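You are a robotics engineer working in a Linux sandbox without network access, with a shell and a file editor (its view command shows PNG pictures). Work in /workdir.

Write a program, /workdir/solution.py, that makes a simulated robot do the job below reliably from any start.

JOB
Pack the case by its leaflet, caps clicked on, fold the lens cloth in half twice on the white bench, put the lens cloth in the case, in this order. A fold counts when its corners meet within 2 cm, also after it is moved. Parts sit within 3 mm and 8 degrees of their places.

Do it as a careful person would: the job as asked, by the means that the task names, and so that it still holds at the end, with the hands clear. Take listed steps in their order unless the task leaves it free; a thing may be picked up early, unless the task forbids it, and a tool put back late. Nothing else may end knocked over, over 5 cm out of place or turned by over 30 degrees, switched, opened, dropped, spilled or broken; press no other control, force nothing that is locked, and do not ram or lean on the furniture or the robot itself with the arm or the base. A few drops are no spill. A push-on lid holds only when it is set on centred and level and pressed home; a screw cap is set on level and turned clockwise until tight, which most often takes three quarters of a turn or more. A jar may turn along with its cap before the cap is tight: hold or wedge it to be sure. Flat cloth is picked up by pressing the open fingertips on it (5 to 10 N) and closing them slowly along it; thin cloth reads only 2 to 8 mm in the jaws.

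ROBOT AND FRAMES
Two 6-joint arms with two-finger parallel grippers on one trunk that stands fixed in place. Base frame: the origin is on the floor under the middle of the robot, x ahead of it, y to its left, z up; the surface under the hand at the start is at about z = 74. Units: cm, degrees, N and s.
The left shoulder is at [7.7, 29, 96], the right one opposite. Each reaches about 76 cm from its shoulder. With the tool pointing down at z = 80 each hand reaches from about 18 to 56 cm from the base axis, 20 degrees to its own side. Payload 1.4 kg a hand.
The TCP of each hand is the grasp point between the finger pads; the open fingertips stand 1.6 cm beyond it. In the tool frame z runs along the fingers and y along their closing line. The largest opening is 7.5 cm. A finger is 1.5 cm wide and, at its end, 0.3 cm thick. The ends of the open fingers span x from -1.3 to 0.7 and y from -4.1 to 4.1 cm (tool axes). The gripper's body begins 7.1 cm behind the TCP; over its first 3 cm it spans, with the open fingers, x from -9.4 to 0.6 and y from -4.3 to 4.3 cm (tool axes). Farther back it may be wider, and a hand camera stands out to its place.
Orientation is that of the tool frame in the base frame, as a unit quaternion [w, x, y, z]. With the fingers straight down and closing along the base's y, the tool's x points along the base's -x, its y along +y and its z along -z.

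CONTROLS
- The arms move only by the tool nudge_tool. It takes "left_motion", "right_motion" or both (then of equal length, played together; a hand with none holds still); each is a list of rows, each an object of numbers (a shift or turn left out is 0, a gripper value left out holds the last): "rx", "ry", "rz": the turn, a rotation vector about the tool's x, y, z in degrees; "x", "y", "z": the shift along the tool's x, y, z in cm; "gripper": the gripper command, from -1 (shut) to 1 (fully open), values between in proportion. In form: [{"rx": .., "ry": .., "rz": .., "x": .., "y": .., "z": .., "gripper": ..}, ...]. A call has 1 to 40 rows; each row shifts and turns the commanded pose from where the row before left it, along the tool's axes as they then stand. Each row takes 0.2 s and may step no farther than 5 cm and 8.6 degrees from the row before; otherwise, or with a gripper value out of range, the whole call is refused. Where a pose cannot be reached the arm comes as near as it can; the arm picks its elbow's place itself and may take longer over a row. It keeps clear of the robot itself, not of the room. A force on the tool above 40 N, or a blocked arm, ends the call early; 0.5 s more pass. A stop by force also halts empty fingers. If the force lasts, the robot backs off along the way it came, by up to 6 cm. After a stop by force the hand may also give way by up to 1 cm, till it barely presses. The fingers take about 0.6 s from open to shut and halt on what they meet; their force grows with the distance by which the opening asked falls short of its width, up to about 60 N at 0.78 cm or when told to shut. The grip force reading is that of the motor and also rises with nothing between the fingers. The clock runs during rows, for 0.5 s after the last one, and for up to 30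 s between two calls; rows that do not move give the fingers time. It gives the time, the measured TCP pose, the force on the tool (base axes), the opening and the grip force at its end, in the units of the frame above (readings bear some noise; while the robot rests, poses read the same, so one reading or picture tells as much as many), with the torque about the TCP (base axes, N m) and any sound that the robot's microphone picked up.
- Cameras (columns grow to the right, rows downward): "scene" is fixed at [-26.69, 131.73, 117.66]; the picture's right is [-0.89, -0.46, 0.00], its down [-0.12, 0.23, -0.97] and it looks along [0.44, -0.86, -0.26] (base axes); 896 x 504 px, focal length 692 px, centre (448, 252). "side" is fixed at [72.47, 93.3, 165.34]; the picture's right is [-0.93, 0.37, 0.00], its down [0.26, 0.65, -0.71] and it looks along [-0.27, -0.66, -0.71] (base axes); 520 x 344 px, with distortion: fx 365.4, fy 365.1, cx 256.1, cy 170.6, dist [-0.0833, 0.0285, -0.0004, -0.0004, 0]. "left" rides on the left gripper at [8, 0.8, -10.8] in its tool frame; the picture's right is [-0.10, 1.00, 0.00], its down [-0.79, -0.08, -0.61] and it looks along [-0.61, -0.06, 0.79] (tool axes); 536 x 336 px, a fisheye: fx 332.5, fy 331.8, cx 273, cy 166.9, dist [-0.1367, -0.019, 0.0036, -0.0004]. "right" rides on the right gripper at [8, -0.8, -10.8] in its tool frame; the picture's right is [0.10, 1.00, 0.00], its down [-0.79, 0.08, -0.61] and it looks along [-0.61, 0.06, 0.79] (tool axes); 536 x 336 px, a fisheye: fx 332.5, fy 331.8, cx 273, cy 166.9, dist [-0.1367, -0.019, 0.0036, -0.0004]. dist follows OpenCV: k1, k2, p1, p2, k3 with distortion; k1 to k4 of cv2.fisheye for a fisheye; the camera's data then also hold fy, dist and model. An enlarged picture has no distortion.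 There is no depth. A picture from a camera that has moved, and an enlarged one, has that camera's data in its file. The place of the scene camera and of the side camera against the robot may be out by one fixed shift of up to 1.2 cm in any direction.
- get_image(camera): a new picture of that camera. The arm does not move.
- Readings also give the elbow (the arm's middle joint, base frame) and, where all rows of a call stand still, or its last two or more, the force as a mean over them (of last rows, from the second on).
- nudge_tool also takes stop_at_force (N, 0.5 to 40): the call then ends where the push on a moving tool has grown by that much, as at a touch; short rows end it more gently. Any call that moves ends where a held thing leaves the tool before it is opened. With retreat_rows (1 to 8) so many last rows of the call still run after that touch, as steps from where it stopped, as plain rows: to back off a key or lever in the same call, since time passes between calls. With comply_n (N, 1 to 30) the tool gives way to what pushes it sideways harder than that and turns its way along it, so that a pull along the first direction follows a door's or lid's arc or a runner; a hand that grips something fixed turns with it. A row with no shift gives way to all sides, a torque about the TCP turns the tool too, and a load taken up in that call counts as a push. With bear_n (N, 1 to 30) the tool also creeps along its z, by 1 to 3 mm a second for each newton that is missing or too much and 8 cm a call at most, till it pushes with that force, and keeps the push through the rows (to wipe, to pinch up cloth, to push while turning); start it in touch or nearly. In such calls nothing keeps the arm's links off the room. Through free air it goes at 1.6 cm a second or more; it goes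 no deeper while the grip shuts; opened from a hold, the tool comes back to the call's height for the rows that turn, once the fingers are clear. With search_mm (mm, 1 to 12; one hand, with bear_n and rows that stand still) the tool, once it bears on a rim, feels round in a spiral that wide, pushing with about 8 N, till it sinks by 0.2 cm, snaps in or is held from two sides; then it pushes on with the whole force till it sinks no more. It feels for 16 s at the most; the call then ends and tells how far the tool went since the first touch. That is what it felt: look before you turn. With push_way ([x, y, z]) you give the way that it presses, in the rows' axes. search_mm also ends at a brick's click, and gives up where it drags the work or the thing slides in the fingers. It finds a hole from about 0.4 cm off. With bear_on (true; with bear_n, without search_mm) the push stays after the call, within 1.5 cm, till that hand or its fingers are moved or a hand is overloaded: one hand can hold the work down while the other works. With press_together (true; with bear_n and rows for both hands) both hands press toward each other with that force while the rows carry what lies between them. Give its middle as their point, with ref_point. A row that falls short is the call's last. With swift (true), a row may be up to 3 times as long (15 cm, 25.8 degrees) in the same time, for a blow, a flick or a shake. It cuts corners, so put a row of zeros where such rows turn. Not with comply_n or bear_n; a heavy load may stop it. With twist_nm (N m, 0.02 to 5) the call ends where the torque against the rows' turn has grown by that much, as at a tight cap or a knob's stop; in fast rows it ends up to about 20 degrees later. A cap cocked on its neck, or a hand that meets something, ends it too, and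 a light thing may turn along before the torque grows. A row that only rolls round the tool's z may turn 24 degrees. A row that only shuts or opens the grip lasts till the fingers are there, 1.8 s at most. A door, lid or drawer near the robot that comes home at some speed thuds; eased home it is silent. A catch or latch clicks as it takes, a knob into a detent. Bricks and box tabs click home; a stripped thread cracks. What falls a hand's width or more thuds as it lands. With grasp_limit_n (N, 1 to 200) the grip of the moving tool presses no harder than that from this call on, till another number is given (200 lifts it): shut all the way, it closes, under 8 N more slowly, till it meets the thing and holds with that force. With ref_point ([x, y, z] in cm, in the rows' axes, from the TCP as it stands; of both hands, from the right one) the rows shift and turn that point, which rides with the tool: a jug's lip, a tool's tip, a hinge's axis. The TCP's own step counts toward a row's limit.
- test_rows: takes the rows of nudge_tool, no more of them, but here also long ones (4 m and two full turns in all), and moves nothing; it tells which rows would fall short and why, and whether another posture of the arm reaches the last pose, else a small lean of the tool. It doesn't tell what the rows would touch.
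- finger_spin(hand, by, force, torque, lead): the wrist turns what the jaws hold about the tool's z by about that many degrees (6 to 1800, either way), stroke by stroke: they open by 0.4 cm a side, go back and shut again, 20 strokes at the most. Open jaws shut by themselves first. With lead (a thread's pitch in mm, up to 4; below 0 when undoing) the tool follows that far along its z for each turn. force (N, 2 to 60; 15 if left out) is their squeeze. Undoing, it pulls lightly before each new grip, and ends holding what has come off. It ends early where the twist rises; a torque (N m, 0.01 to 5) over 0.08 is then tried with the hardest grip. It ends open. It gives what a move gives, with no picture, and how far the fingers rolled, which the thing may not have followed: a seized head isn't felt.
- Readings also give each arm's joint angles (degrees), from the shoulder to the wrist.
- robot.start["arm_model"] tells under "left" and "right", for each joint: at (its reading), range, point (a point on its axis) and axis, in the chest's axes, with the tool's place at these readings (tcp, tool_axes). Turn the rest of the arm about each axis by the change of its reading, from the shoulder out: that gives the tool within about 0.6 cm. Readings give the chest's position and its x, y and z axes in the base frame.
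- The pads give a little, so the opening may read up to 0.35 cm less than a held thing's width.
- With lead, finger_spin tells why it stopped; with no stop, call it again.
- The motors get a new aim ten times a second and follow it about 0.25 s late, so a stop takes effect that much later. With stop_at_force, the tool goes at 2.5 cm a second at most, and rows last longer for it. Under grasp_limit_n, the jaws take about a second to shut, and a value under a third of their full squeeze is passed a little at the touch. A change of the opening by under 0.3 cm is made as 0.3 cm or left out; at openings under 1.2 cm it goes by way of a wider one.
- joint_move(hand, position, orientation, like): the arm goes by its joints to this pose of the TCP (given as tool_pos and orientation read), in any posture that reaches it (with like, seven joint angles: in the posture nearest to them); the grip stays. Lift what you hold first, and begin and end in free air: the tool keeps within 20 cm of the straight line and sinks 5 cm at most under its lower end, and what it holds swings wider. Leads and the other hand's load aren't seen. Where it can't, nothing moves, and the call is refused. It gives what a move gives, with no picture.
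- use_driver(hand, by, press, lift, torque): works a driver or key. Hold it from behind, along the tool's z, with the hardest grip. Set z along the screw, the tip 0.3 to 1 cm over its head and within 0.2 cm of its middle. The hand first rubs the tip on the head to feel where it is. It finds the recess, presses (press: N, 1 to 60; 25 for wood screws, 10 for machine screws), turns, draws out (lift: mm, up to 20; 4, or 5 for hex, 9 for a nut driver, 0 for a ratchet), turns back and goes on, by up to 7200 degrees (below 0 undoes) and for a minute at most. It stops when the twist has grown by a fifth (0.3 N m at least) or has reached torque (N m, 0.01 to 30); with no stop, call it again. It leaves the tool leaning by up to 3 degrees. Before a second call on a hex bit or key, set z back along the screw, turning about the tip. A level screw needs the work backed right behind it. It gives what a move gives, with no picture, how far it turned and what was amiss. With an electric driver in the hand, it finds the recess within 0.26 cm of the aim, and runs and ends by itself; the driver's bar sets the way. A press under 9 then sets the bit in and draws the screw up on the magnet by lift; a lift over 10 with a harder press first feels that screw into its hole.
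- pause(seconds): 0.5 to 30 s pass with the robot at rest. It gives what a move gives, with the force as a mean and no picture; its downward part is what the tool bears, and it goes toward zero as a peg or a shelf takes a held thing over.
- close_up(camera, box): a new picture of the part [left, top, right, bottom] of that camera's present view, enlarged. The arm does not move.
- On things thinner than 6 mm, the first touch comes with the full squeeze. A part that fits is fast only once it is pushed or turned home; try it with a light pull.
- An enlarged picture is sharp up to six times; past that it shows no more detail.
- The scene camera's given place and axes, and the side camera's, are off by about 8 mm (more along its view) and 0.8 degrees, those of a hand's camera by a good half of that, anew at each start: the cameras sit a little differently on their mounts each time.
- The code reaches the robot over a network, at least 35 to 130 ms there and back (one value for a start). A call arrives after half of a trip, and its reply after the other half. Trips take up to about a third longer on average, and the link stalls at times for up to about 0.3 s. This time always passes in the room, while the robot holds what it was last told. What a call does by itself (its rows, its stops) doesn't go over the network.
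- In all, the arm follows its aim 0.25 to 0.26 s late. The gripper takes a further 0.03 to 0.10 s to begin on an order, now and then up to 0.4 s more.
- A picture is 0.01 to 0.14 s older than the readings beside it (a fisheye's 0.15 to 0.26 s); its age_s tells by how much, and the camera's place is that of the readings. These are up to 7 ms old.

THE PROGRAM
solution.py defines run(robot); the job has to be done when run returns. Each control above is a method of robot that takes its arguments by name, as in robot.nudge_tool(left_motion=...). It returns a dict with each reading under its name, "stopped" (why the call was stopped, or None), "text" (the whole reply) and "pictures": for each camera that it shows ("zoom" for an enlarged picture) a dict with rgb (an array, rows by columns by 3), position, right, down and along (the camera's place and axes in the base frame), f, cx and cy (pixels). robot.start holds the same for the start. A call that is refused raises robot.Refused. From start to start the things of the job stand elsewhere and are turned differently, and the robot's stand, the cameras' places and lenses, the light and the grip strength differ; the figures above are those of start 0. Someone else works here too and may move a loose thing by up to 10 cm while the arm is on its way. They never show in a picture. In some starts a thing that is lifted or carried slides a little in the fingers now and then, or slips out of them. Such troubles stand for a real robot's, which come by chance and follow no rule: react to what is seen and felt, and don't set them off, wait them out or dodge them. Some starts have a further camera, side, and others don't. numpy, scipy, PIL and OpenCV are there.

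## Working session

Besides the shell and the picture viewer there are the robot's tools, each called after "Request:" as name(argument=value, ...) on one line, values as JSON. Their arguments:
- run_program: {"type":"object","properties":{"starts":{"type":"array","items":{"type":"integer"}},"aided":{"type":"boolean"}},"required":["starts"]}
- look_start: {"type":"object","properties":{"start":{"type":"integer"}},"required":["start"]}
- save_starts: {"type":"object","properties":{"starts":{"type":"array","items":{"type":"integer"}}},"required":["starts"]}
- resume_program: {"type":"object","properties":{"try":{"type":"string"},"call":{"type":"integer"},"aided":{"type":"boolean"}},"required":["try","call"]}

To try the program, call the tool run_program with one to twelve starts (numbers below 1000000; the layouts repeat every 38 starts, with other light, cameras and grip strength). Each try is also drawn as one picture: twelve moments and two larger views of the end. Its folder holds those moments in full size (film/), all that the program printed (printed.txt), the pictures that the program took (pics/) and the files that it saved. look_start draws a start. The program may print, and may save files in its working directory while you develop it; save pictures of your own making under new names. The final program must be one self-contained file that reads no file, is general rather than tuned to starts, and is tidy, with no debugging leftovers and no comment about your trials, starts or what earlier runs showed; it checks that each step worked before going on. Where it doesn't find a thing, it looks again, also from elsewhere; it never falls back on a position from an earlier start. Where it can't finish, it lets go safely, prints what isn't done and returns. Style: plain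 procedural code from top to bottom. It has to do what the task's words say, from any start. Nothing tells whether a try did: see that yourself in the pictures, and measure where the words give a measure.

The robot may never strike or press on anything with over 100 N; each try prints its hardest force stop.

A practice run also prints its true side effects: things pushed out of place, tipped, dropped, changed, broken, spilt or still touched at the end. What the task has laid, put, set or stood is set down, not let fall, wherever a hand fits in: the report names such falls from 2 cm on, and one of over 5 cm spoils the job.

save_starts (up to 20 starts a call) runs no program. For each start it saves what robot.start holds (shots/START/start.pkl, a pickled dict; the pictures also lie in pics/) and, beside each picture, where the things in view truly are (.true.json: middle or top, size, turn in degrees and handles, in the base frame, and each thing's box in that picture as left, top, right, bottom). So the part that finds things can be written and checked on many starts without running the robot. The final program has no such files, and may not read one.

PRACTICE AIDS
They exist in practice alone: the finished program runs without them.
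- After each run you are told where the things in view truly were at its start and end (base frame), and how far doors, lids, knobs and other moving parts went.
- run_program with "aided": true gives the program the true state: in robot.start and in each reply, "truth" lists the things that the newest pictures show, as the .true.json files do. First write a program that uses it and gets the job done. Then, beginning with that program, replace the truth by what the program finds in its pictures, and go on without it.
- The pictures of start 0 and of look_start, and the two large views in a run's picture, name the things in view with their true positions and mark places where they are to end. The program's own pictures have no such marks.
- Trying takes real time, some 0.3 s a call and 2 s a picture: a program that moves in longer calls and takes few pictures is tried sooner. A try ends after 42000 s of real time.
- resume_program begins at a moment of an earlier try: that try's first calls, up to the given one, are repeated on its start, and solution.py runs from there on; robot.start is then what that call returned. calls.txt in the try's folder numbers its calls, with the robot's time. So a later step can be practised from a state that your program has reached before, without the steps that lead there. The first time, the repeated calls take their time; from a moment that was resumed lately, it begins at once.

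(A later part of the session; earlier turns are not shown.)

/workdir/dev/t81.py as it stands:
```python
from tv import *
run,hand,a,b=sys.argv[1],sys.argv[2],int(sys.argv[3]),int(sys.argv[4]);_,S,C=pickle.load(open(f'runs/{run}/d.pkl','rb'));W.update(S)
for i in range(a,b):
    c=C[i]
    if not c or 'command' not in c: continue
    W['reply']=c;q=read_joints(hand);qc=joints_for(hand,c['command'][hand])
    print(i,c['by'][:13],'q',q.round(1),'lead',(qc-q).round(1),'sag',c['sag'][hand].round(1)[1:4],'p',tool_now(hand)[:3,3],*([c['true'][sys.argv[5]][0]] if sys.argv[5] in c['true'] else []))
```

Request:
run_program(starts=[38,40,44,48,49], aided=true)

```text
start 38: the program ran to its end; ended at 1740 s after 1710 calls; force stops 0; side effects: none; picture: runs/081_start38/film.png
truly, at the start (base frame, cm): polish tin middle [50.0, -36.8, 75.6], turned -76.0 degrees; eye loupe middle [42.6, -5.4, 75.8], turned 135.0 degrees; lens brush middle [50.4, 5.6, 77.8], turned 85.0 degrees; dust blower middle [42.1, -26.5, 78.6], turned -91.0 degrees; swab tube middle [42.6, -18.0, 77.5], turned 134.0 degrees; lens cleaner middle [36.1, -23.1, 78.1], turned 18.0 degrees; cleaner cap middle [33.7, 13.6, 75.3], turned 55.0 degrees; swab cap middle [43.3, 4.5, 74.7], turned -6.0 degrees; polish cap middle [34.0, -12.3, 74.6], turned -91.0 degrees; lens cloth middle [58.3, 26.6, 74.0], its own corners [[41.6, 38.7, 74.1], [46.1, 10.9, 74.1], [74.1, 14.9, 74.1], [69.6, 42.7, 74.1]], 100% lying open; white bench top [64.0, 3.5, 74.0], turned -90.0 degrees; case top [58.0, -20.9, 74.5], turned -90.0 degrees; blue case middle [58.0, -14.5, 75.2], turned -90.0 degrees
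truly, at the end (base frame, cm): polish tin middle [51.9, -1.9, 76.1], turned -3.0 degrees; eye loupe middle [51.8, -8.0, 76.3], turned 145.0 degrees; lens brush middle [58.1, -1.9, 78.3], turned 67.0 degrees; dust blower middle [58.1, -8.0, 79.1], turned -71.0 degrees; swab tube middle [64.2, -1.9, 77.9], turned 123.0 degrees; lens cleaner middle [64.4, -8.1, 78.6], turned -23.0 degrees; cleaner cap middle [33.7, 13.6, 75.3], turned 55.0 degrees; swab cap middle [43.3, 4.5, 74.7], turned -6.0 degrees; polish cap middle [51.9, -1.9, 77.6], turned -92.0 degrees; lens cloth middle [58.3, 26.6, 74.0], its own corners [[41.6, 38.7, 74.1], [46.1, 10.9, 74.1], [74.1, 14.9, 74.1], [69.6, 42.7, 74.1]], 100% lying open; white bench top [64.0, 3.5, 74.0], turned -90.0 degrees; case top [58.0, -20.9, 74.5], turned -90.0 degrees; blue case middle [58.0, -14.5, 75.2], turned -90.0 degrees; leaflet middle [85.0, -0.8, 87.3], turned -88.0 degrees
FAILED aise Trouble('the %s is not to be found' % name)
<run_path>.Trouble: the tin cap is not to be found

{'T': ['11/24', '0/0'], 'd': ['3/24', '0/0'], 's': ['10/24', '0/1'], 't': ['10/24', '0/0']}
PACK [('swab cap', [-20.9, 6.4], -6.5, 0), ('cleaner cap', [-30.5, 21.7], -6.7, 0)]

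start 40: the program ran to its end; ended at 1655 s after 1576 calls; force stops 0; side effects: none; picture: runs/081_start40/film.png
truly, at the start (base frame, cm): polish tin middle [32.6, -22.6, 75.6], turned 166.0 degrees; eye loupe middle [41.4, -40.7, 75.8], turned 97.0 degrees; lens brush middle [21.5, -10.8, 77.8], turned -116.0 degrees; dust blower middle [25.6, -33.8, 78.6], turned 62.0 degrees; swab tube middle [23.6, 0.8, 77.5], turned -37.0 degrees; lens cleaner middle [33.2, -13.3, 78.1], turned -110.0 degrees; cleaner cap middle [32.9, 4.2, 75.3], turned -62.0 degrees; swab cap middle [28.1, -8.2, 74.7], turned 176.0 degrees; polish cap middle [24.5, -19.0, 74.6], turned 15.0 degrees; lens cloth middle [42.8, 28.2, 74.0], its own corners [[23.9, 36.8, 74.1], [33.8, 10.5, 74.1], [60.5, 19.9, 74.1], [50.7, 46.2, 74.1]], 100% lying open; white bench top [54.0, 3.5, 74.0], turned -90.0 degrees; case top [48.0, -20.9, 74.5], turned -90.0 degrees; blue case middle [48.0, -14.5, 75.2], turned -90.0 degrees
truly, at the end (base frame, cm): polish tin middle [41.8, -1.8, 76.1], turned -167.0 degrees; eye loupe middle [41.8, -8.0, 76.3], turned 156.0 degrees; lens brush middle [48.0, -1.8, 78.3], turned -46.0 degrees; dust blower middle [48.0, -8.0, 79.1], turned 61.0 degrees; swab tube middle [54.2, -1.9, 77.9], turned -113.0 degrees; lens cleaner middle [54.2, -8.0, 78.6], turned -121.0 degrees; cleaner cap middle [54.2, -8.0, 82.0], turned -92.0 degrees; swab cap middle [54.2, -1.9, 81.2], turned -134.0 degrees; polish cap middle [41.8, -1.8, 77.5], turned 56.0 degrees; lens cloth middle [42.8, 28.2, 74.0], its own corners [[23.9, 36.8, 74.1], [33.8, 10.5, 74.1], [60.5, 19.9, 74.1], [50.7, 46.2, 74.1]], 100% lying open; white bench top [54.0, 3.5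, 74.0], turned -90.0 degrees; case top [48.0, -20.9, 74.5], turned -90.0 degrees; blue case middle [48.0, -14.5, 75.2], turned -90.0 degrees; leaflet middle [74.6, -13.3, 87.3], turned -86.0 degrees
{'T': ['13/18', '6/9'], 'd': ['10/18', '6/9'], 's': ['11/18', '4/9'], 't': ['13/18', '7/9']}
PACK OK

start 44: the program ran to its end; ended at 1308 s after 1213 calls; force stops 1, the hardest at 45 N; side effects: ck swabs is still touched; picture: runs/081_start44/film.png
truly, at the start (base frame, cm): polish tin middle [41.8, -21.6, 75.6], turned -82.0 degrees; eye loupe middle [39.5, 15.6, 75.8], turned -176.0 degrees; lens brush middle [47.9, -7.6, 77.8], turned -89.0 degrees; dust blower middle [49.9, -42.2, 78.6], turned 51.0 degrees; swab tube middle [46.8, -27.7, 77.5], turned -31.0 degrees; lens cleaner middle [49.0, 2.8, 78.1], turned 37.0 degrees; cleaner cap middle [42.3, 2.3, 75.3], turned 174.0 degrees; swab cap middle [39.9, -7.7, 74.7], turned -107.0 degrees; polish cap middle [47.0, -13.1, 74.6], turned -7.0 degrees; lens cloth middle [54.9, 25.3, 74.0], its own corners [[39.0, 38.5, 74.1], [41.6, 10.4, 74.1], [69.9, 12.6, 74.1], [67.3, 40.6, 74.1]], 100% lying open; white bench top [69.0, 3.5, 74.0], turned -90.0 degrees; case top [63.0, -20.9, 74.5], turned -90.0 degrees; blue case middle [63.0, -14.5, 75.2], turned -90.0 degrees
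truly, at the end (base frame, cm): polish tin middle [57.2, -1.7, 76.1], turned -62.0 degrees; eye loupe middle [57.3, -8.0, 76.3], turned 168.0 degrees; lens brush middle [63.4, -1.9, 78.3], turned -95.0 degrees; dust blower middle [46.2, -19.1, 76.1], turned 106.0 degrees; swab tube middle [53.6, -44.6, 75.4], turned 141.0 degrees; lens cleaner middle [69.6, -8.1, 78.6], turned 15.0 degrees; cleaner cap middle [42.3, 2.3, 75.3], turned 174.0 degrees; swab cap middle [39.9, -7.7, 74.7], turned -107.0 degrees; polish cap middle [47.0, -13.1, 74.6], turned -7.0 degrees; lens cloth middle [54.9, 25.3, 74.0], its own corners [[39.0, 38.5, 74.1], [41.6, 10.4, 74.1], [69.9, 12.6, 74.1], [67.3, 40.6, 74.1]], 100% lying open; white bench top [69.0, 3.5, 74.0], turned -90.0 degrees; case top [63.3, -20.8, 74.5], turned -90.0 degrees; blue case middle [63.3, -14.4, 75.2], turned -90.0 degrees; red thumb nut middle [62.0, -81.0, 74.7], turned -90.0 degrees; red thumb nut middle [69.0, -81.0, 74.7], turned -90.0 degrees; flood reflector middle [52.5, -89.0, 75.6], turned -90.0 degrees
FAILED  hand met something on its way' % hand)
<run_path>.Trouble: the right hand met something on its way

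{'T': ['8/17', '0/0'], 'd': ['9/17', '0/0'], 's': ['3/17', '0/0'], 't': ['6/17', '0/0']}
PACK [('blower', [-17.1, -11.1], -3.0, 93), ('swab tube', [-15.9, -42.8], -2.5, 90), ('tin cap', [-10.1, -11.3], -2.9, 0), ('swab cap', [-29.6, -5.9], -6.5, 0), ('cleaner cap', [-27.2, 10.3], -6.7, 0)]

start 48: the program ran to its end; ended at 2469 s after 2263 calls; force stops 0; side effects: none; picture: runs/081_start48/film.png
truly, at the start (base frame, cm): polish tin middle [55.2, -37.2, 75.6], turned -91.0 degrees; eye loupe middle [40.8, -20.8, 75.8], turned 139.0 degrees; lens brush middle [49.8, 3.7, 77.8], turned -177.0 degrees; dust blower middle [47.3, -28.2, 78.6], turned -171.0 degrees; swab tube middle [41.3, -34.6, 77.5], turned 176.0 degrees; lens cleaner middle [48.4, -9.7, 78.1], turned 58.0 degrees; cleaner cap middle [38.2, 10.6, 75.3], turned -22.0 degrees; swab cap middle [43.0, -0.1, 74.7], turned 6.0 degrees; polish cap middle [41.1, -10.1, 74.6], turned 26.0 degrees; lens cloth middle [61.3, 31.5, 74.0], its own corners [[45.8, 45.1, 74.1], [47.6, 17.1, 74.1], [75.9, 18.3, 74.4], [74.2, 46.4, 74.1]], 100% lying open; white bench top [69.0, 8.5, 74.0], turned -90.0 degrees; case top [63.0, -15.9, 74.5], turned -90.0 degrees
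truly, at the end (base frame, cm): polish tin middle [56.1, 2.6, 76.1], turned -146.0 degrees; eye loupe middle [56.2, -3.5, 76.3], turned 160.0 degrees; lens brush middle [62.3, 2.7, 78.3], turned -179.0 degrees; dust blower middle [62.3, -3.5, 79.1], turned -133.0 degrees; swab tube middle [67.3, 11.9, 75.3], turned -105.0 degrees; lens cleaner middle [68.6, -3.5, 78.6], turned 59.0 degrees; cleaner cap middle [68.6, -3.5, 82.0], turned -53.0 degrees; swab cap middle [67.1, 3.5, 76.6], turned 73.0 degrees; polish cap middle [56.1, 2.6, 77.5], turned 47.0 degrees; lens cloth middle [61.3, 31.5, 74.0], its own corners [[45.8, 45.1, 74.1], [47.6, 17.1, 74.1], [75.9, 18.3, 74.4], [74.2, 46.4, 74.1]], 100% lying open; white bench top [69.0, 8.5, 74.0], turned -90.0 degrees; case top [62.4, -16.3, 74.5], turned -90.0 degrees; blue case middle [62.4, -9.9, 75.2], turned -90.0 degrees; leaflet middle [87.3, 2.4, 87.3], turned -82.0 degrees
{'T': ['9/21', '7/12'], 'd': ['3/21', '5/12'], 's': ['11/21', '7/12'], 't': ['9/21', '8/12']}
PACK [('swab tube', [-1.3, 9.2], -2.6, 90), ('swab cap', [-1.5, 0.8], -4.6, 0)]

start 49: the program ran to its end; ended at 1603 s after 1458 calls; force stops 0; side effects: none; picture: runs/081_start49/film.png
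truly, at the start (base frame, cm): polish tin middle [38.0, -22.0, 75.6], turned -149.0 degrees; eye loupe middle [39.4, -46.9, 75.8], turned -65.0 degrees; lens brush middle [28.4, -19.5, 77.8], turned 173.0 degrees; dust blower middle [30.0, -39.6, 78.6], turned -156.0 degrees; swab tube middle [38.0, -32.6, 77.5], turned -173.0 degrees; lens cleaner middle [34.2, -14.1, 78.1], turned 105.0 degrees; cleaner cap middle [33.0, -5.1, 75.3], turned 153.0 degrees; swab cap middle [38.8, -6.2, 74.7], turned -56.0 degrees; polish cap middle [29.2, -28.3, 74.6], turned 79.0 degrees; lens cloth middle [51.2, 20.3, 74.0], its own corners [[39.4, 37.3, 74.1], [34.4, 9.7, 74.1], [62.2, 4.1, 74.1], [67.3, 31.7, 74.1]], 100% lying open; white bench top [59.0, -6.5, 74.0], turned -90.0 degrees; case top [53.0, -30.9, 74.5], turned -90.0 degrees; blue case middle [53.0, -24.5, 75.2], turned -90.0 degrees
truly, at the end (base frame, cm): polish tin middle [46.8, -11.8, 76.1], turned -121.0 degrees; eye loupe middle [46.8, -18.1, 76.3], turned -15.0 degrees; lens brush middle [53.0, -11.9, 78.3], turned 132.0 degrees; dust blower middle [53.0, -18.0, 79.1], turned -126.0 degrees; swab tube middle [59.3, -11.9, 77.9], turned -164.0 degrees; lens cleaner middle [59.2, -18.1, 78.6], turned 84.0 degrees; cleaner cap middle [59.2, -18.1, 82.0], turned 122.0 degrees; swab cap middle [59.3, -11.9, 81.2], turned -57.0 degrees; polish cap middle [46.8, -11.8, 77.5], turned 38.0 degrees; lens cloth middle [51.2, 20.3, 74.0], its own corners [[39.4, 37.3, 74.1], [34.4, 9.7, 74.1], [62.2, 4.1, 74.1], [67.3, 31.7, 74.1]], 100% lying open; white bench top [59.0, -6.5, 74.0], turned -90.0 degrees; case top [53.0, -30.9, 74.5], turned -90.0 degrees; blue case middle [53.0, -24.5, 75.2], turned -90.0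 degrees; leaflet middle [78.4, -24.5, 87.3], turned -92.0 degrees; lamp hood middle [47.5, 73.0, 76.8], turned -90.0 degrees; spot lens middle [37.5, 76.5, 74.5], turned -90.0 degrees
{'T': ['16/18', '4/9'], 'd': ['6/18', '1/9'], 's': ['4/18', '3/9'], 't': ['10/18', '3/9']}
PACK OK
```

```bash
cd /workdir/runs; grep -v -e '^  fit' -e '   !' 081_start38/log.txt | sed 's/ err.*//'| ../dev/sq 100 | head -64 | paste - -; cd ../dev; python3 t81.py 081_start38 right 56 80 'loupe' | ./sq 170
```

```text
34 58.3 PLAN loupe right pitch 20.0 z 3.8 [30. 20.] [40. 20.] 	 held c49 v22 n3 .92 [.11 .44 3.67] [-. .]
 held c54 v24 n2 .91 [-.19 -.15 2.12] [. -.]	 T 64 t [.14 .01] OK .4 4 8 [.07 -.02 1.86] [-. .04 .5]
 T 74 d [.14 .01] no 1.4 1 8 [-.03 -.03 1.6] [.5 -.14 1.55]	 T 83 T [.14 .01] OK .5 7 6 [-.06 .02 1.89] [-.09 .14 .68]
 T 94 s [.14 .01] OK .7 1 8 [.05 -.01 1.5] [-.03 -.02 .78]	 held c99 v28 n3 .85 [-.08 .1 1.79] [-1. 1.]
 T 103 d [.04 .15] no 1.4 1 2 [-.04 -.01 1.77] [.35 .1 1.25]	 T 114 T [.04 .15] OK .4 7 8 [.02 -. 2.09] [-.12 .22 .38]
 T 125 s [.04 .15] no 1.3 1 8 [-.21 .08 1.58] [.11 .15 1.17]	 T 130 t [.04 .15] OK .8 4 2 [.01 -.02 1.93] [-.02 .15 .69]
 held c135 v32 n3 .88 [.01 .04 1.9] [. 4.]	 T 145 d [.09 .01] no 1.4 1 8 [.02 .01 1.61] [.34 .02 1.24]
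 T 156 T [.09 .01] OK .7 7 8 [-.15 .06 1.81] [-.07 .11 .65]	 T 164 s [.09 .01] OK .9 0 5 [-.01 .01 1.6] [.12 .04 .75]
 T 175 t [.09 .01] OK .9 4 8 [-.04 .02 1.81] [.08 .02 .76]	 held c180 v36 n3 .89 [.13 -.01 1.86] [. 4.]
 T 190 t [. .] OK .2 0 7 [. .08 1.84] [.01 -.01 .07]	 seat v40 loupe .93 [-.01 .03 . -.15 -.3]
197 228.8 PLAN tin right pitch 28.0 z 3.3 [-10. 28.] [50. 28.] 	 held c215 v48 n3 .93 [.33 -.11 3.53] [-1. 1.]
 held c221 v52 n3 .95 [.08 .17 2.29] [-. -.]	 T 226 d [.09 -.05] no 1.2 0 3 [.04 -.03 1.91] [.1 -.01 1.17]
 T 237 t [.09 -.05] no 1.5 3 8 [-.01 -. 1.83] [.07 -.19 1.48]	 T 247 T [.09 -.05] no 1.4 6 8 [-.06 -.03 1.96] [-.23 -.08 1.56]
 T 258 s [.09 -.05] OK .7 1 8 [-.09 -.01 1.71] [.03 .05 .7]	 held c263 v56 n3 .93 [-.16 .01 1.69] [1. -.]
 T 268 d [-.05 -.19] OK .7 1 3 [.06 .02 1.73] [-.14 -.05 .63]	 T 279 T [-.05 -.19] OK .4 7 8 [.01 . 2.06] [-.19 .01 .37]
 T 293 t [-.05 -.19] no 1.4 4 11 [.04 -.01 1.81] [.09 -.07 1.38]	 T 304 s [-.05 -.19] no 1.2 0 8 [.08 .08 1.71] [-.03 -.12 1.12]
 held c309 v60 n3 .94 [-.25 -.04 1.72] [. -.]	 T 314 d [.02 -.03] no 1.4 1 3 [.08 -.02 1.59] [.26 -.13 1.27]
 T 325 t [.02 -.03] no 1.4 4 8 [. .02 1.96] [-.05 -.06 1.32]	 T 336 T [.02 -.03] no 1.4 7 8 [. -.03 1.93] [-.02 .05 1.35]
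 T 347 s [.02 -.03] no 1.2 0 8 [-.16 .11 1.71] [.04 -. 1.11]	 held c352 v64 n3 .94 [-.1 -.09 2.17] [. -.]
 T 363 t [. .] OK .0 1 8 [.01 .13 1.81] [-.03 -.07 .08]	 seat v68 tin .96 [. . .01 -.21 -.33]
370 392.2 PLAN blower right pitch 28.0 z 4.8 [. 28.] [20. 28.] 	 held c387 v76 n3 .78 [.04 -.2 3.12] [-1. .]
 held c392 v80 n3 .81 [-.01 .13 2.39] [-. .]	 T 396 d [-.04 .13] no 1.1 2 1 [-. -.05 1.68] [.07 .14 1.07]
 T 411 T [-.04 .13] no 1.3 7 12 [-.3 .08 1.61] [-.32 .34 1.47]	 T 422 s [-.04 .13] no 1.3 2 8 [-.02 -.09 1.84] [.23 .13 1.23]
 T 433 t [-.04 .13] no 1.2 4 8 [-.09 -.02 1.84] [-.11 .12 1.21]	 held c438 v84 n3 .79 [-.28 .09 1.86] [. 5.]
 T 444 t [.05 -.03] OK .9 4 4 [-.06 -. 2.] [-.06 -.02 .77]	 T 454 T [.05 -.03] no 1.6 6 8 [-.02 -. 1.83] [-.19 .06 1.69]
 T 466 s [.05 -.03] no 1.2 2 8 [-.28 -.07 1.61] [.16 .01 .99]	 T 475 d [.05 -.03] no 1.1 1 5 [-. -. 1.8] [.1 -.01 .92]
 held c480 v88 n3 .83 [-.09 -.06 1.12] [. .]	 T 491 d [-.15 -.05] no 1.1 2 8 [.11 .02 2.2] [.04 -.06 .89]
 T 503 t [-.15 -.05] OK .2 1 8 [-.05 -.04 1.9] [-.01 -.09 .13]	 T 508 s [-.15 -.05] no 1.1 2 1 [-.04 .02 1.61] [.05 -.08 .91]
 T 523 T [-.15 -.05] no 1.1 7 12 [.02 -.06 2.04] [-.09 -.01 1.14]	 held c528 v92 n3 .79 [-.29 -.06 2.12] [. 7.]
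 T 539 t [. .] OK .2 1 8 [.16 .1 2.18] [-.05 -.19 .01]	 seat v96 blower .93 [.01 .01 .02 -.01 .07]
546 563.6 PLAN brush right pitch 35.0 z 4.7 [40. 35.] [20. 35.] 	 held c564 v104 n3 .92 [-. .35 3.09] [. -1.]
 held c574 v108 n3 .93 [-.06 -.04 2.12] [. -1.]	 T 580 d [-.11 .19] OK .2 2 3 [.02 -.01 1.72] [-.07 .18 .12]
56 settle hover q [25.4 54.3 65.8 43.6 87.1 -13.] lead [-. .2 -.4 -.6 . .] sag [.1 -.3 -.1] p [51.24 -8.9 79.98] [51.7 -8.2 78.2]
57 settle hover q [25.4 54.4 65.4 43.9 87. -13.7] lead [.1 -. . -.4 .1 -.] sag [.1 -.3 -.1] p [51.32 -8.97 80.05] [51.8 -8.2 78.3]
58 settle hover q [25.3 54.9 65.3 43.9 86.3 -14.6] lead [. .8 -.1 -.4 -.2 -.3] sag [.1 -.1 -.4] p [51.19 -8.88 79.66] [51.6 -8.1 78.]
59 settle hover q [25.4 54.9 65.4 43.7 86.4 -15.6] lead [-. . -.2 -.1 -. -.3] sag [. -.1 -.4] p [51.27 -8.91 79.64] [51.7 -8.2 77.9]
60 settle hover q [25.4 55. 64.9 44.2 86.4 -15.1] lead [. -. .4 -.7 .1 .3] sag [. -.1 -.2] p [51.29 -8.85 79.81] [51.7 -8.1 78.1]
61 settle hover q [25.3 54.9 65. 43.9 86.7 -13.9] lead [.1 .1 -.1 -.2 .7 .5] sag [. .1 -.4] p [51.34 -8.9 79.78] [51.8 -8.1 78.]
62 follow glide q [25.5 58.4 60. 47.6 87. -15.] lead [.3 1. -.4 .5 .8 -.1] sag [. -. -.2] p [51.48 -8.82 78.96] [51.9 -8.1 77.2]
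63 follow glide q [25.7 59.7 58.8 48. 87.2 -14.6] lead [.2 1. -.7 .3 .6 .3] sag [. -. -.2] p [51.53 -8.67 78.42] [51.9 -8. 76.7]
64 follow glide q [25.6 58.8 57.7 50.5 87.1 -14.7] lead [.1 -1.1 -.8 .5 .2 .2] sag [. -. -.2] p [51.37 -8.82 79.62] [51.7 -8.1 77.8]
65 settle hover q [25.6 57.2 60.9 46.8 87.2 -13.8] lead [-. -1.1 .7 -1. .1 .4] sag [. -. -.2] p [51.65 -8.6 79.66] [52. -7.9 77.8]
66 settle hover q [25.7 57.3 61.1 46.6 87.3 -13.5] lead [-. -.1 -.1 -.1 . .5] sag [-. .1 -.3] p [51.59 -8.59 79.53] [52. -7.9 77.8]
67 settle hover q [25.6 57.2 61.1 46.6 87.1 -14.] lead [.2 -. -.1 -.1 .3 -.3] sag [-. -.1 -.1] p [51.64 -8.67 79.52] [52. -7.9 77.8]
68 settle hover q [25.6 57.3 61. 46.8 87.2 -13.2] lead [.1 -.1 . -.4 .2 .1] sag [-. -.1 -.1] p [51.53 -8.63 79.55] [52. -7.9 77.8]
69 settle hover q [25.6 57.2 61. 46.8 87.2 -14.] lead [.1 -. -.1 -.3 .3 -.2] sag [-. -.1 -.3] p [51.57 -8.67 79.56] [52. -8. 77.8]
70 settle hover q [25.7 57.3 61. 46.8 87.3 -13.6] lead [.1 -.1 -.1 -.3 .2 .3] sag [-. -.1 -.3] p [51.55 -8.65 79.55] [52. -8. 77.8]
71 settle hover q [25.6 57.3 61. 46.8 87.2 -14.] lead [.2 -.1 -. -.3 .3 -.3] sag [-. -.1 -.3] p [51.6 -8.7 79.51] [52. -8. 77.8]
72 settle hover q [25.6 57.3 61. 46.8 87.2 -13.7] lead [.1 -. -.1 -.3 .2 .6] sag [-. -.1 -.3] p [51.59 -8.69 79.52] [52. -7.9 77.8]
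73 follow glide q [25.4 54.2 67.6 40. 86.6 -15.] lead [-.1 -.7 .8 -.9 -.7 -.1] sag [-. -.1 -.3] p [51.78 -8.64 79.46] [52.2 -7.8 77.7]
74 follow glide q [25.6 54.2 67.2 40.9 86.8 -15.] lead [-. -1.4 -.5 .2 -.1 .1] sag [-. -.1 -.3] p [51.59 -8.64 79.6] [52.1 -7.9 77.9]
75 settle hover q [25.7 54.3 66.4 42.3 86.9 -15.] lead [. 1.1 -1.1 .6 .1 .1] sag [-. -.1 -.3] p [51.43 -8.68 79.77] [51.9 -8. 78.1]
76 settle hover q [25.7 55.2 64.5 43.7 86.8 -15.3] lead [.1 .7 -.4 .2 .3 -.3] sag [. -.3 -.2] p [51.59 -8.58 79.84] [52.1 -7.9 78.1]
77 settle hover q [25.7 55.2 64.4 43.8 86.9 -15.3] lead [.1 -.1 -.2 -.3 .1 -.7] sag [-. -.2 -.2] p [51.57 -8.62 79.82] [52. -7.9 78.1]
78 settle hover q [25.7 55.4 63.7 44.6 86.8 -15.3] lead [.1 1.3 -1.2 .6 .3 -.] sag [-. -.2 -.4] p [51.58 -8.59 79.99] [52.1 -7.9 78.3]
79 settle hover q [25.7 57.5 59.4 49.8 86.8 -17.1] lead [.1 1. -.6 .2 .2 -.4] sag [.1 -.4 -.2] p [51.23 -8.92 79.98] [51.6 -8.2 78.3]
```

```bash
cd /workdir/runs; sed -n '/PLAN tin cap/,$p' 081_start38/log.txt | grep -v -e '^  fit' | ../dev/sq 150 | head -12; echo; grep -v -e '^  fit' 081_start44/log.txt | grep -B3 -A3 -e TROUBLE -e MOVED -e '   ! ' | ../dev/sq 170 | head -50
```

```text
1648 1602.7 PLAN tin cap right pitch 28.0 z 2.0 [30. 28.] [40. 28.] 
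 held c1666 v300 n3 .87 [-.29 .35 2.39] [-. .] err [-. -.08 -.26] tilt 1 grip [-.1 -.2 .3]
 held c1674 v304 n3 .83 [.17 .36 1.76] [. -1.] err [.03 -.09 -.28] tilt 0 grip [-.1 -.3 1.3]
 ! 1678 stopped in row 3 (right hand): the held thing left the tool; the commanded pose is now the measured one stopped in row 3 (right hand): the hel
 MOVED 1678 tin [51.9 -1.8 76.1] [52. -2. 76.3] 6 follow glide
 MOVED 1679 tin [52. -2. 76.3] [51.9 -1.9 76.1] 0 send follow
 T 1680 s [.18 .01] no .1 0 3 [.06 .04 1.17] [.82 .26 .65]
 slid
 TROUBLE <run_path>.Trouble: the tin cap slipped from the fingers
Traceback (most recent call last):
 File "solution.py", line 2128, in run
 if not seated(name): move_part(name) if name in W['scene'] else find_again(name)

 T 521 d [.08 -.08] no 2.1 2 6 [.05 .02 1.78] [.36 -.23 1.9]
 T 533 t [.08 -.08] no 1.4 4 9 [.09 .06 1.99] [.18 -.22 1.14]
 T 543 T [.08 -.08] OK .5 31 8 [.15 -.02 2.23] [-.05 .05 -.09]
 TROUBLE <run_path>.Trouble: the blower is not seen in the fingers
 held c553 v106 n3 .4 .38 .35 .47 [.31 .39 2.11] [2. 12.] err [-.04 .28 -.09] tilt 33 grip [1.1 -.6 -8.9]
562 588.2 PLAN blower right pitch 35.0 z 4.7 [10. 35.] [19. 35.] 
572 602.2 PLAN brush right pitch 41.0 z 4.7 [30. 41.] [29. 41.] 
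--
 T 1056 t [-.07 .04] no 1.5 2 13 [.03 .01 2.18] [-.28 1.57 1.99]
 slid
 held c1061 v194 n3 .99 [-.1 1.89 1.75] [1. 2.] err [.24 -.04 -.1] tilt 2 grip [.3 .2 -18.6]
 MOVED 1062 loupe [56.8 -8.2 76.4] [56.8 -8.4 76.7] 12 settle hover
 MOVED 1067 loupe [56.9 -8.4 76.7] [56.7 -8.2 76.3] 0 settle hover
 T 1070 T [-.07 .04] no 2.6 5 8 [-.04 -.26 1.72] [-.17 -.45 2.3]
 held c1075 v198 n3 .97 [-.12 -.57 2.54] [. 6.] err [.25 -.03 -.03] tilt 5 grip [.3 .2 -18.6]
 T 1089 d [.07 -.06] no 3.3 1 13 [.18 -.09 2.91] [.23 -.13 2.88]
--
 T 1191 s [. .] no 3.3 0 8 [.19 -. 2.93] [-.06 .23 3.01]
 held c1196 v222 n3 .99 [-.12 .25 3.23] [. .] err [.15 -.08 -.12] tilt 0 grip [.3 .2 -20.2]
 T 1206 d [. .] no 3.4 1 9 [-.05 .14 3.24] [-.03 .18 3.2]
 TROUBLE <run_path>.Trouble: no
 ! 1209 stopped in row 10 (right hand): the force on the tool passed its limit at 45 N (the readings are from after the stop); the commanded pose is now the measured one 
Traceback (most recent call last):
 File "solution.py", line 1352, in move_part
 insert(hand, name, end)
```

```bash
cd /workdir/runs; sed -n '/PLAN swab tube/,$p' 081_start44/log.txt | grep -v -e '^  fit' | ../dev/sq 150 | head -9; sed -n '/PLAN blower/,$p' 081_start44/log.txt | grep -v -e '^  fit' | ../dev/sq 150 | head -16; cd ../dev; python3 t81.py 081_start44 right 1205 1209 'swab tube' | ./sq 170; cd ..; python3 dev/vw.py 330 081_start44:196,198,220,222 081_start38:302,304,305,306
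```

```text
931 945.3 PLAN swab tube right pitch 50.0 z 5.7 [. 50.] [19. 50.] 
 held c950 v178 n3 .98 [.83 -.46 4.31] [. -.] err [.16 -.04 -.04] tilt 1 grip [. -.1 -.7]
 held c957 v182 n3 .91 [.38 -.01 2.16] [. 1.] err [.17 -.05 -.09] tilt 0 grip [.1 .1 -.7]
 T 968 d [.08 -.1] OK .5 0 8 [.11 .13 1.75] [.11 -.2 .39]
 T 980 s [.08 -.1] no 1.3 1 9 [.25 .03 2.1] [.3 -.14 1.25]
 T 994 t [.08 -.1] no 1.2 14 11 [-.28 -.03 1.4] [.58 .05 .27]
 slid
 held c999 v186 n3 .76 [-1.03 -.06 1.48] [. 3.] err [.17 .01 -.08] tilt 18 grip [-.1 .6 -.7]
 T 1009 T [.08 -.1] no 1.4 20 9 [-.35 -.1 1.44] [-.63 -.17 .71]
430 453.9 PLAN blower right pitch 35.0 z 4.7 [-20. 35.] [19. 35.] 
 held c448 v90 n3 .76 [.05 -.42 3.1] [-1. .] err [.13 -.09 -.08] tilt 0 grip [. .1 .5]
 held c455 v94 n3 .74 [-.09 .07 1.92] [-. .] err [.16 -.16 -.16] tilt 1 grip [.1 .1 .7]
 T 465 T [-.05 .06] OK .7 12 8 [-.04 -.1 1.87] [.24 -.05 .5]
 T 480 s [-.05 .06] no 1.2 3 12 [.05 -.05 1.32] [.08 .03 1.11]
 T 486 d [-.05 .06] no 1.8 3 4 [-.04 -.04 1.74] [.23 .08 1.68]
 T 497 t [-.05 .06] OK .8 3 8 [-.07 .03 1.59] [-.07 .03 .72]
 held c502 v98 n3 .75 [-.07 -.11 1.6] [. 3.] err [.15 -.09 -.09] tilt 3 grip [.1 .2 2.3]
 T 513 s [.08 -.08] OK .8 2 8 [.25 .09 2.] [.16 -.24 .59]
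 T 521 d [.08 -.08] no 2.1 2 6 [.05 .02 1.78] [.36 -.23 1.9]
 T 533 t [.08 -.08] no 1.4 4 9 [.09 .06 1.99] [.18 -.22 1.14]
 T 543 T [.08 -.08] OK .5 31 8 [.15 -.02 2.23] [-.05 .05 -.09]
 TROUBLE <run_path>.Trouble: the blower is not seen in the fingers
 held c553 v106 n3 .4 .38 .35 .47 [.31 .39 2.11] [2. 12.] err [-.04 .28 -.09] tilt 33 grip [1.1 -.6 -8.9]
562 588.2 PLAN blower right pitch 35.0 z 4.7 [10. 35.] [19. 35.] 
572 602.2 PLAN brush right pitch 41.0 z 4.7 [30. 41.] [29. 41.] 
1205 follow glide q [25.4 63.4 70.3 -24.9 95.8 .3] lead [-.8 5.4 -.4 -4.5 -1.1 .3] sag [1.5 .4 -1.5] p [68.35 -2.71 82.81] [69.4 -1.7 81.3]
1206 follow glide q [25.4 63.3 70.3 -24.8 95.8 .3] lead [-.4 3.9 -. -3.3 -.4 -.1] sag [1.5 .4 -1.5] p [68.34 -2.69 82.88] [69.4 -1.7 81.3]
```

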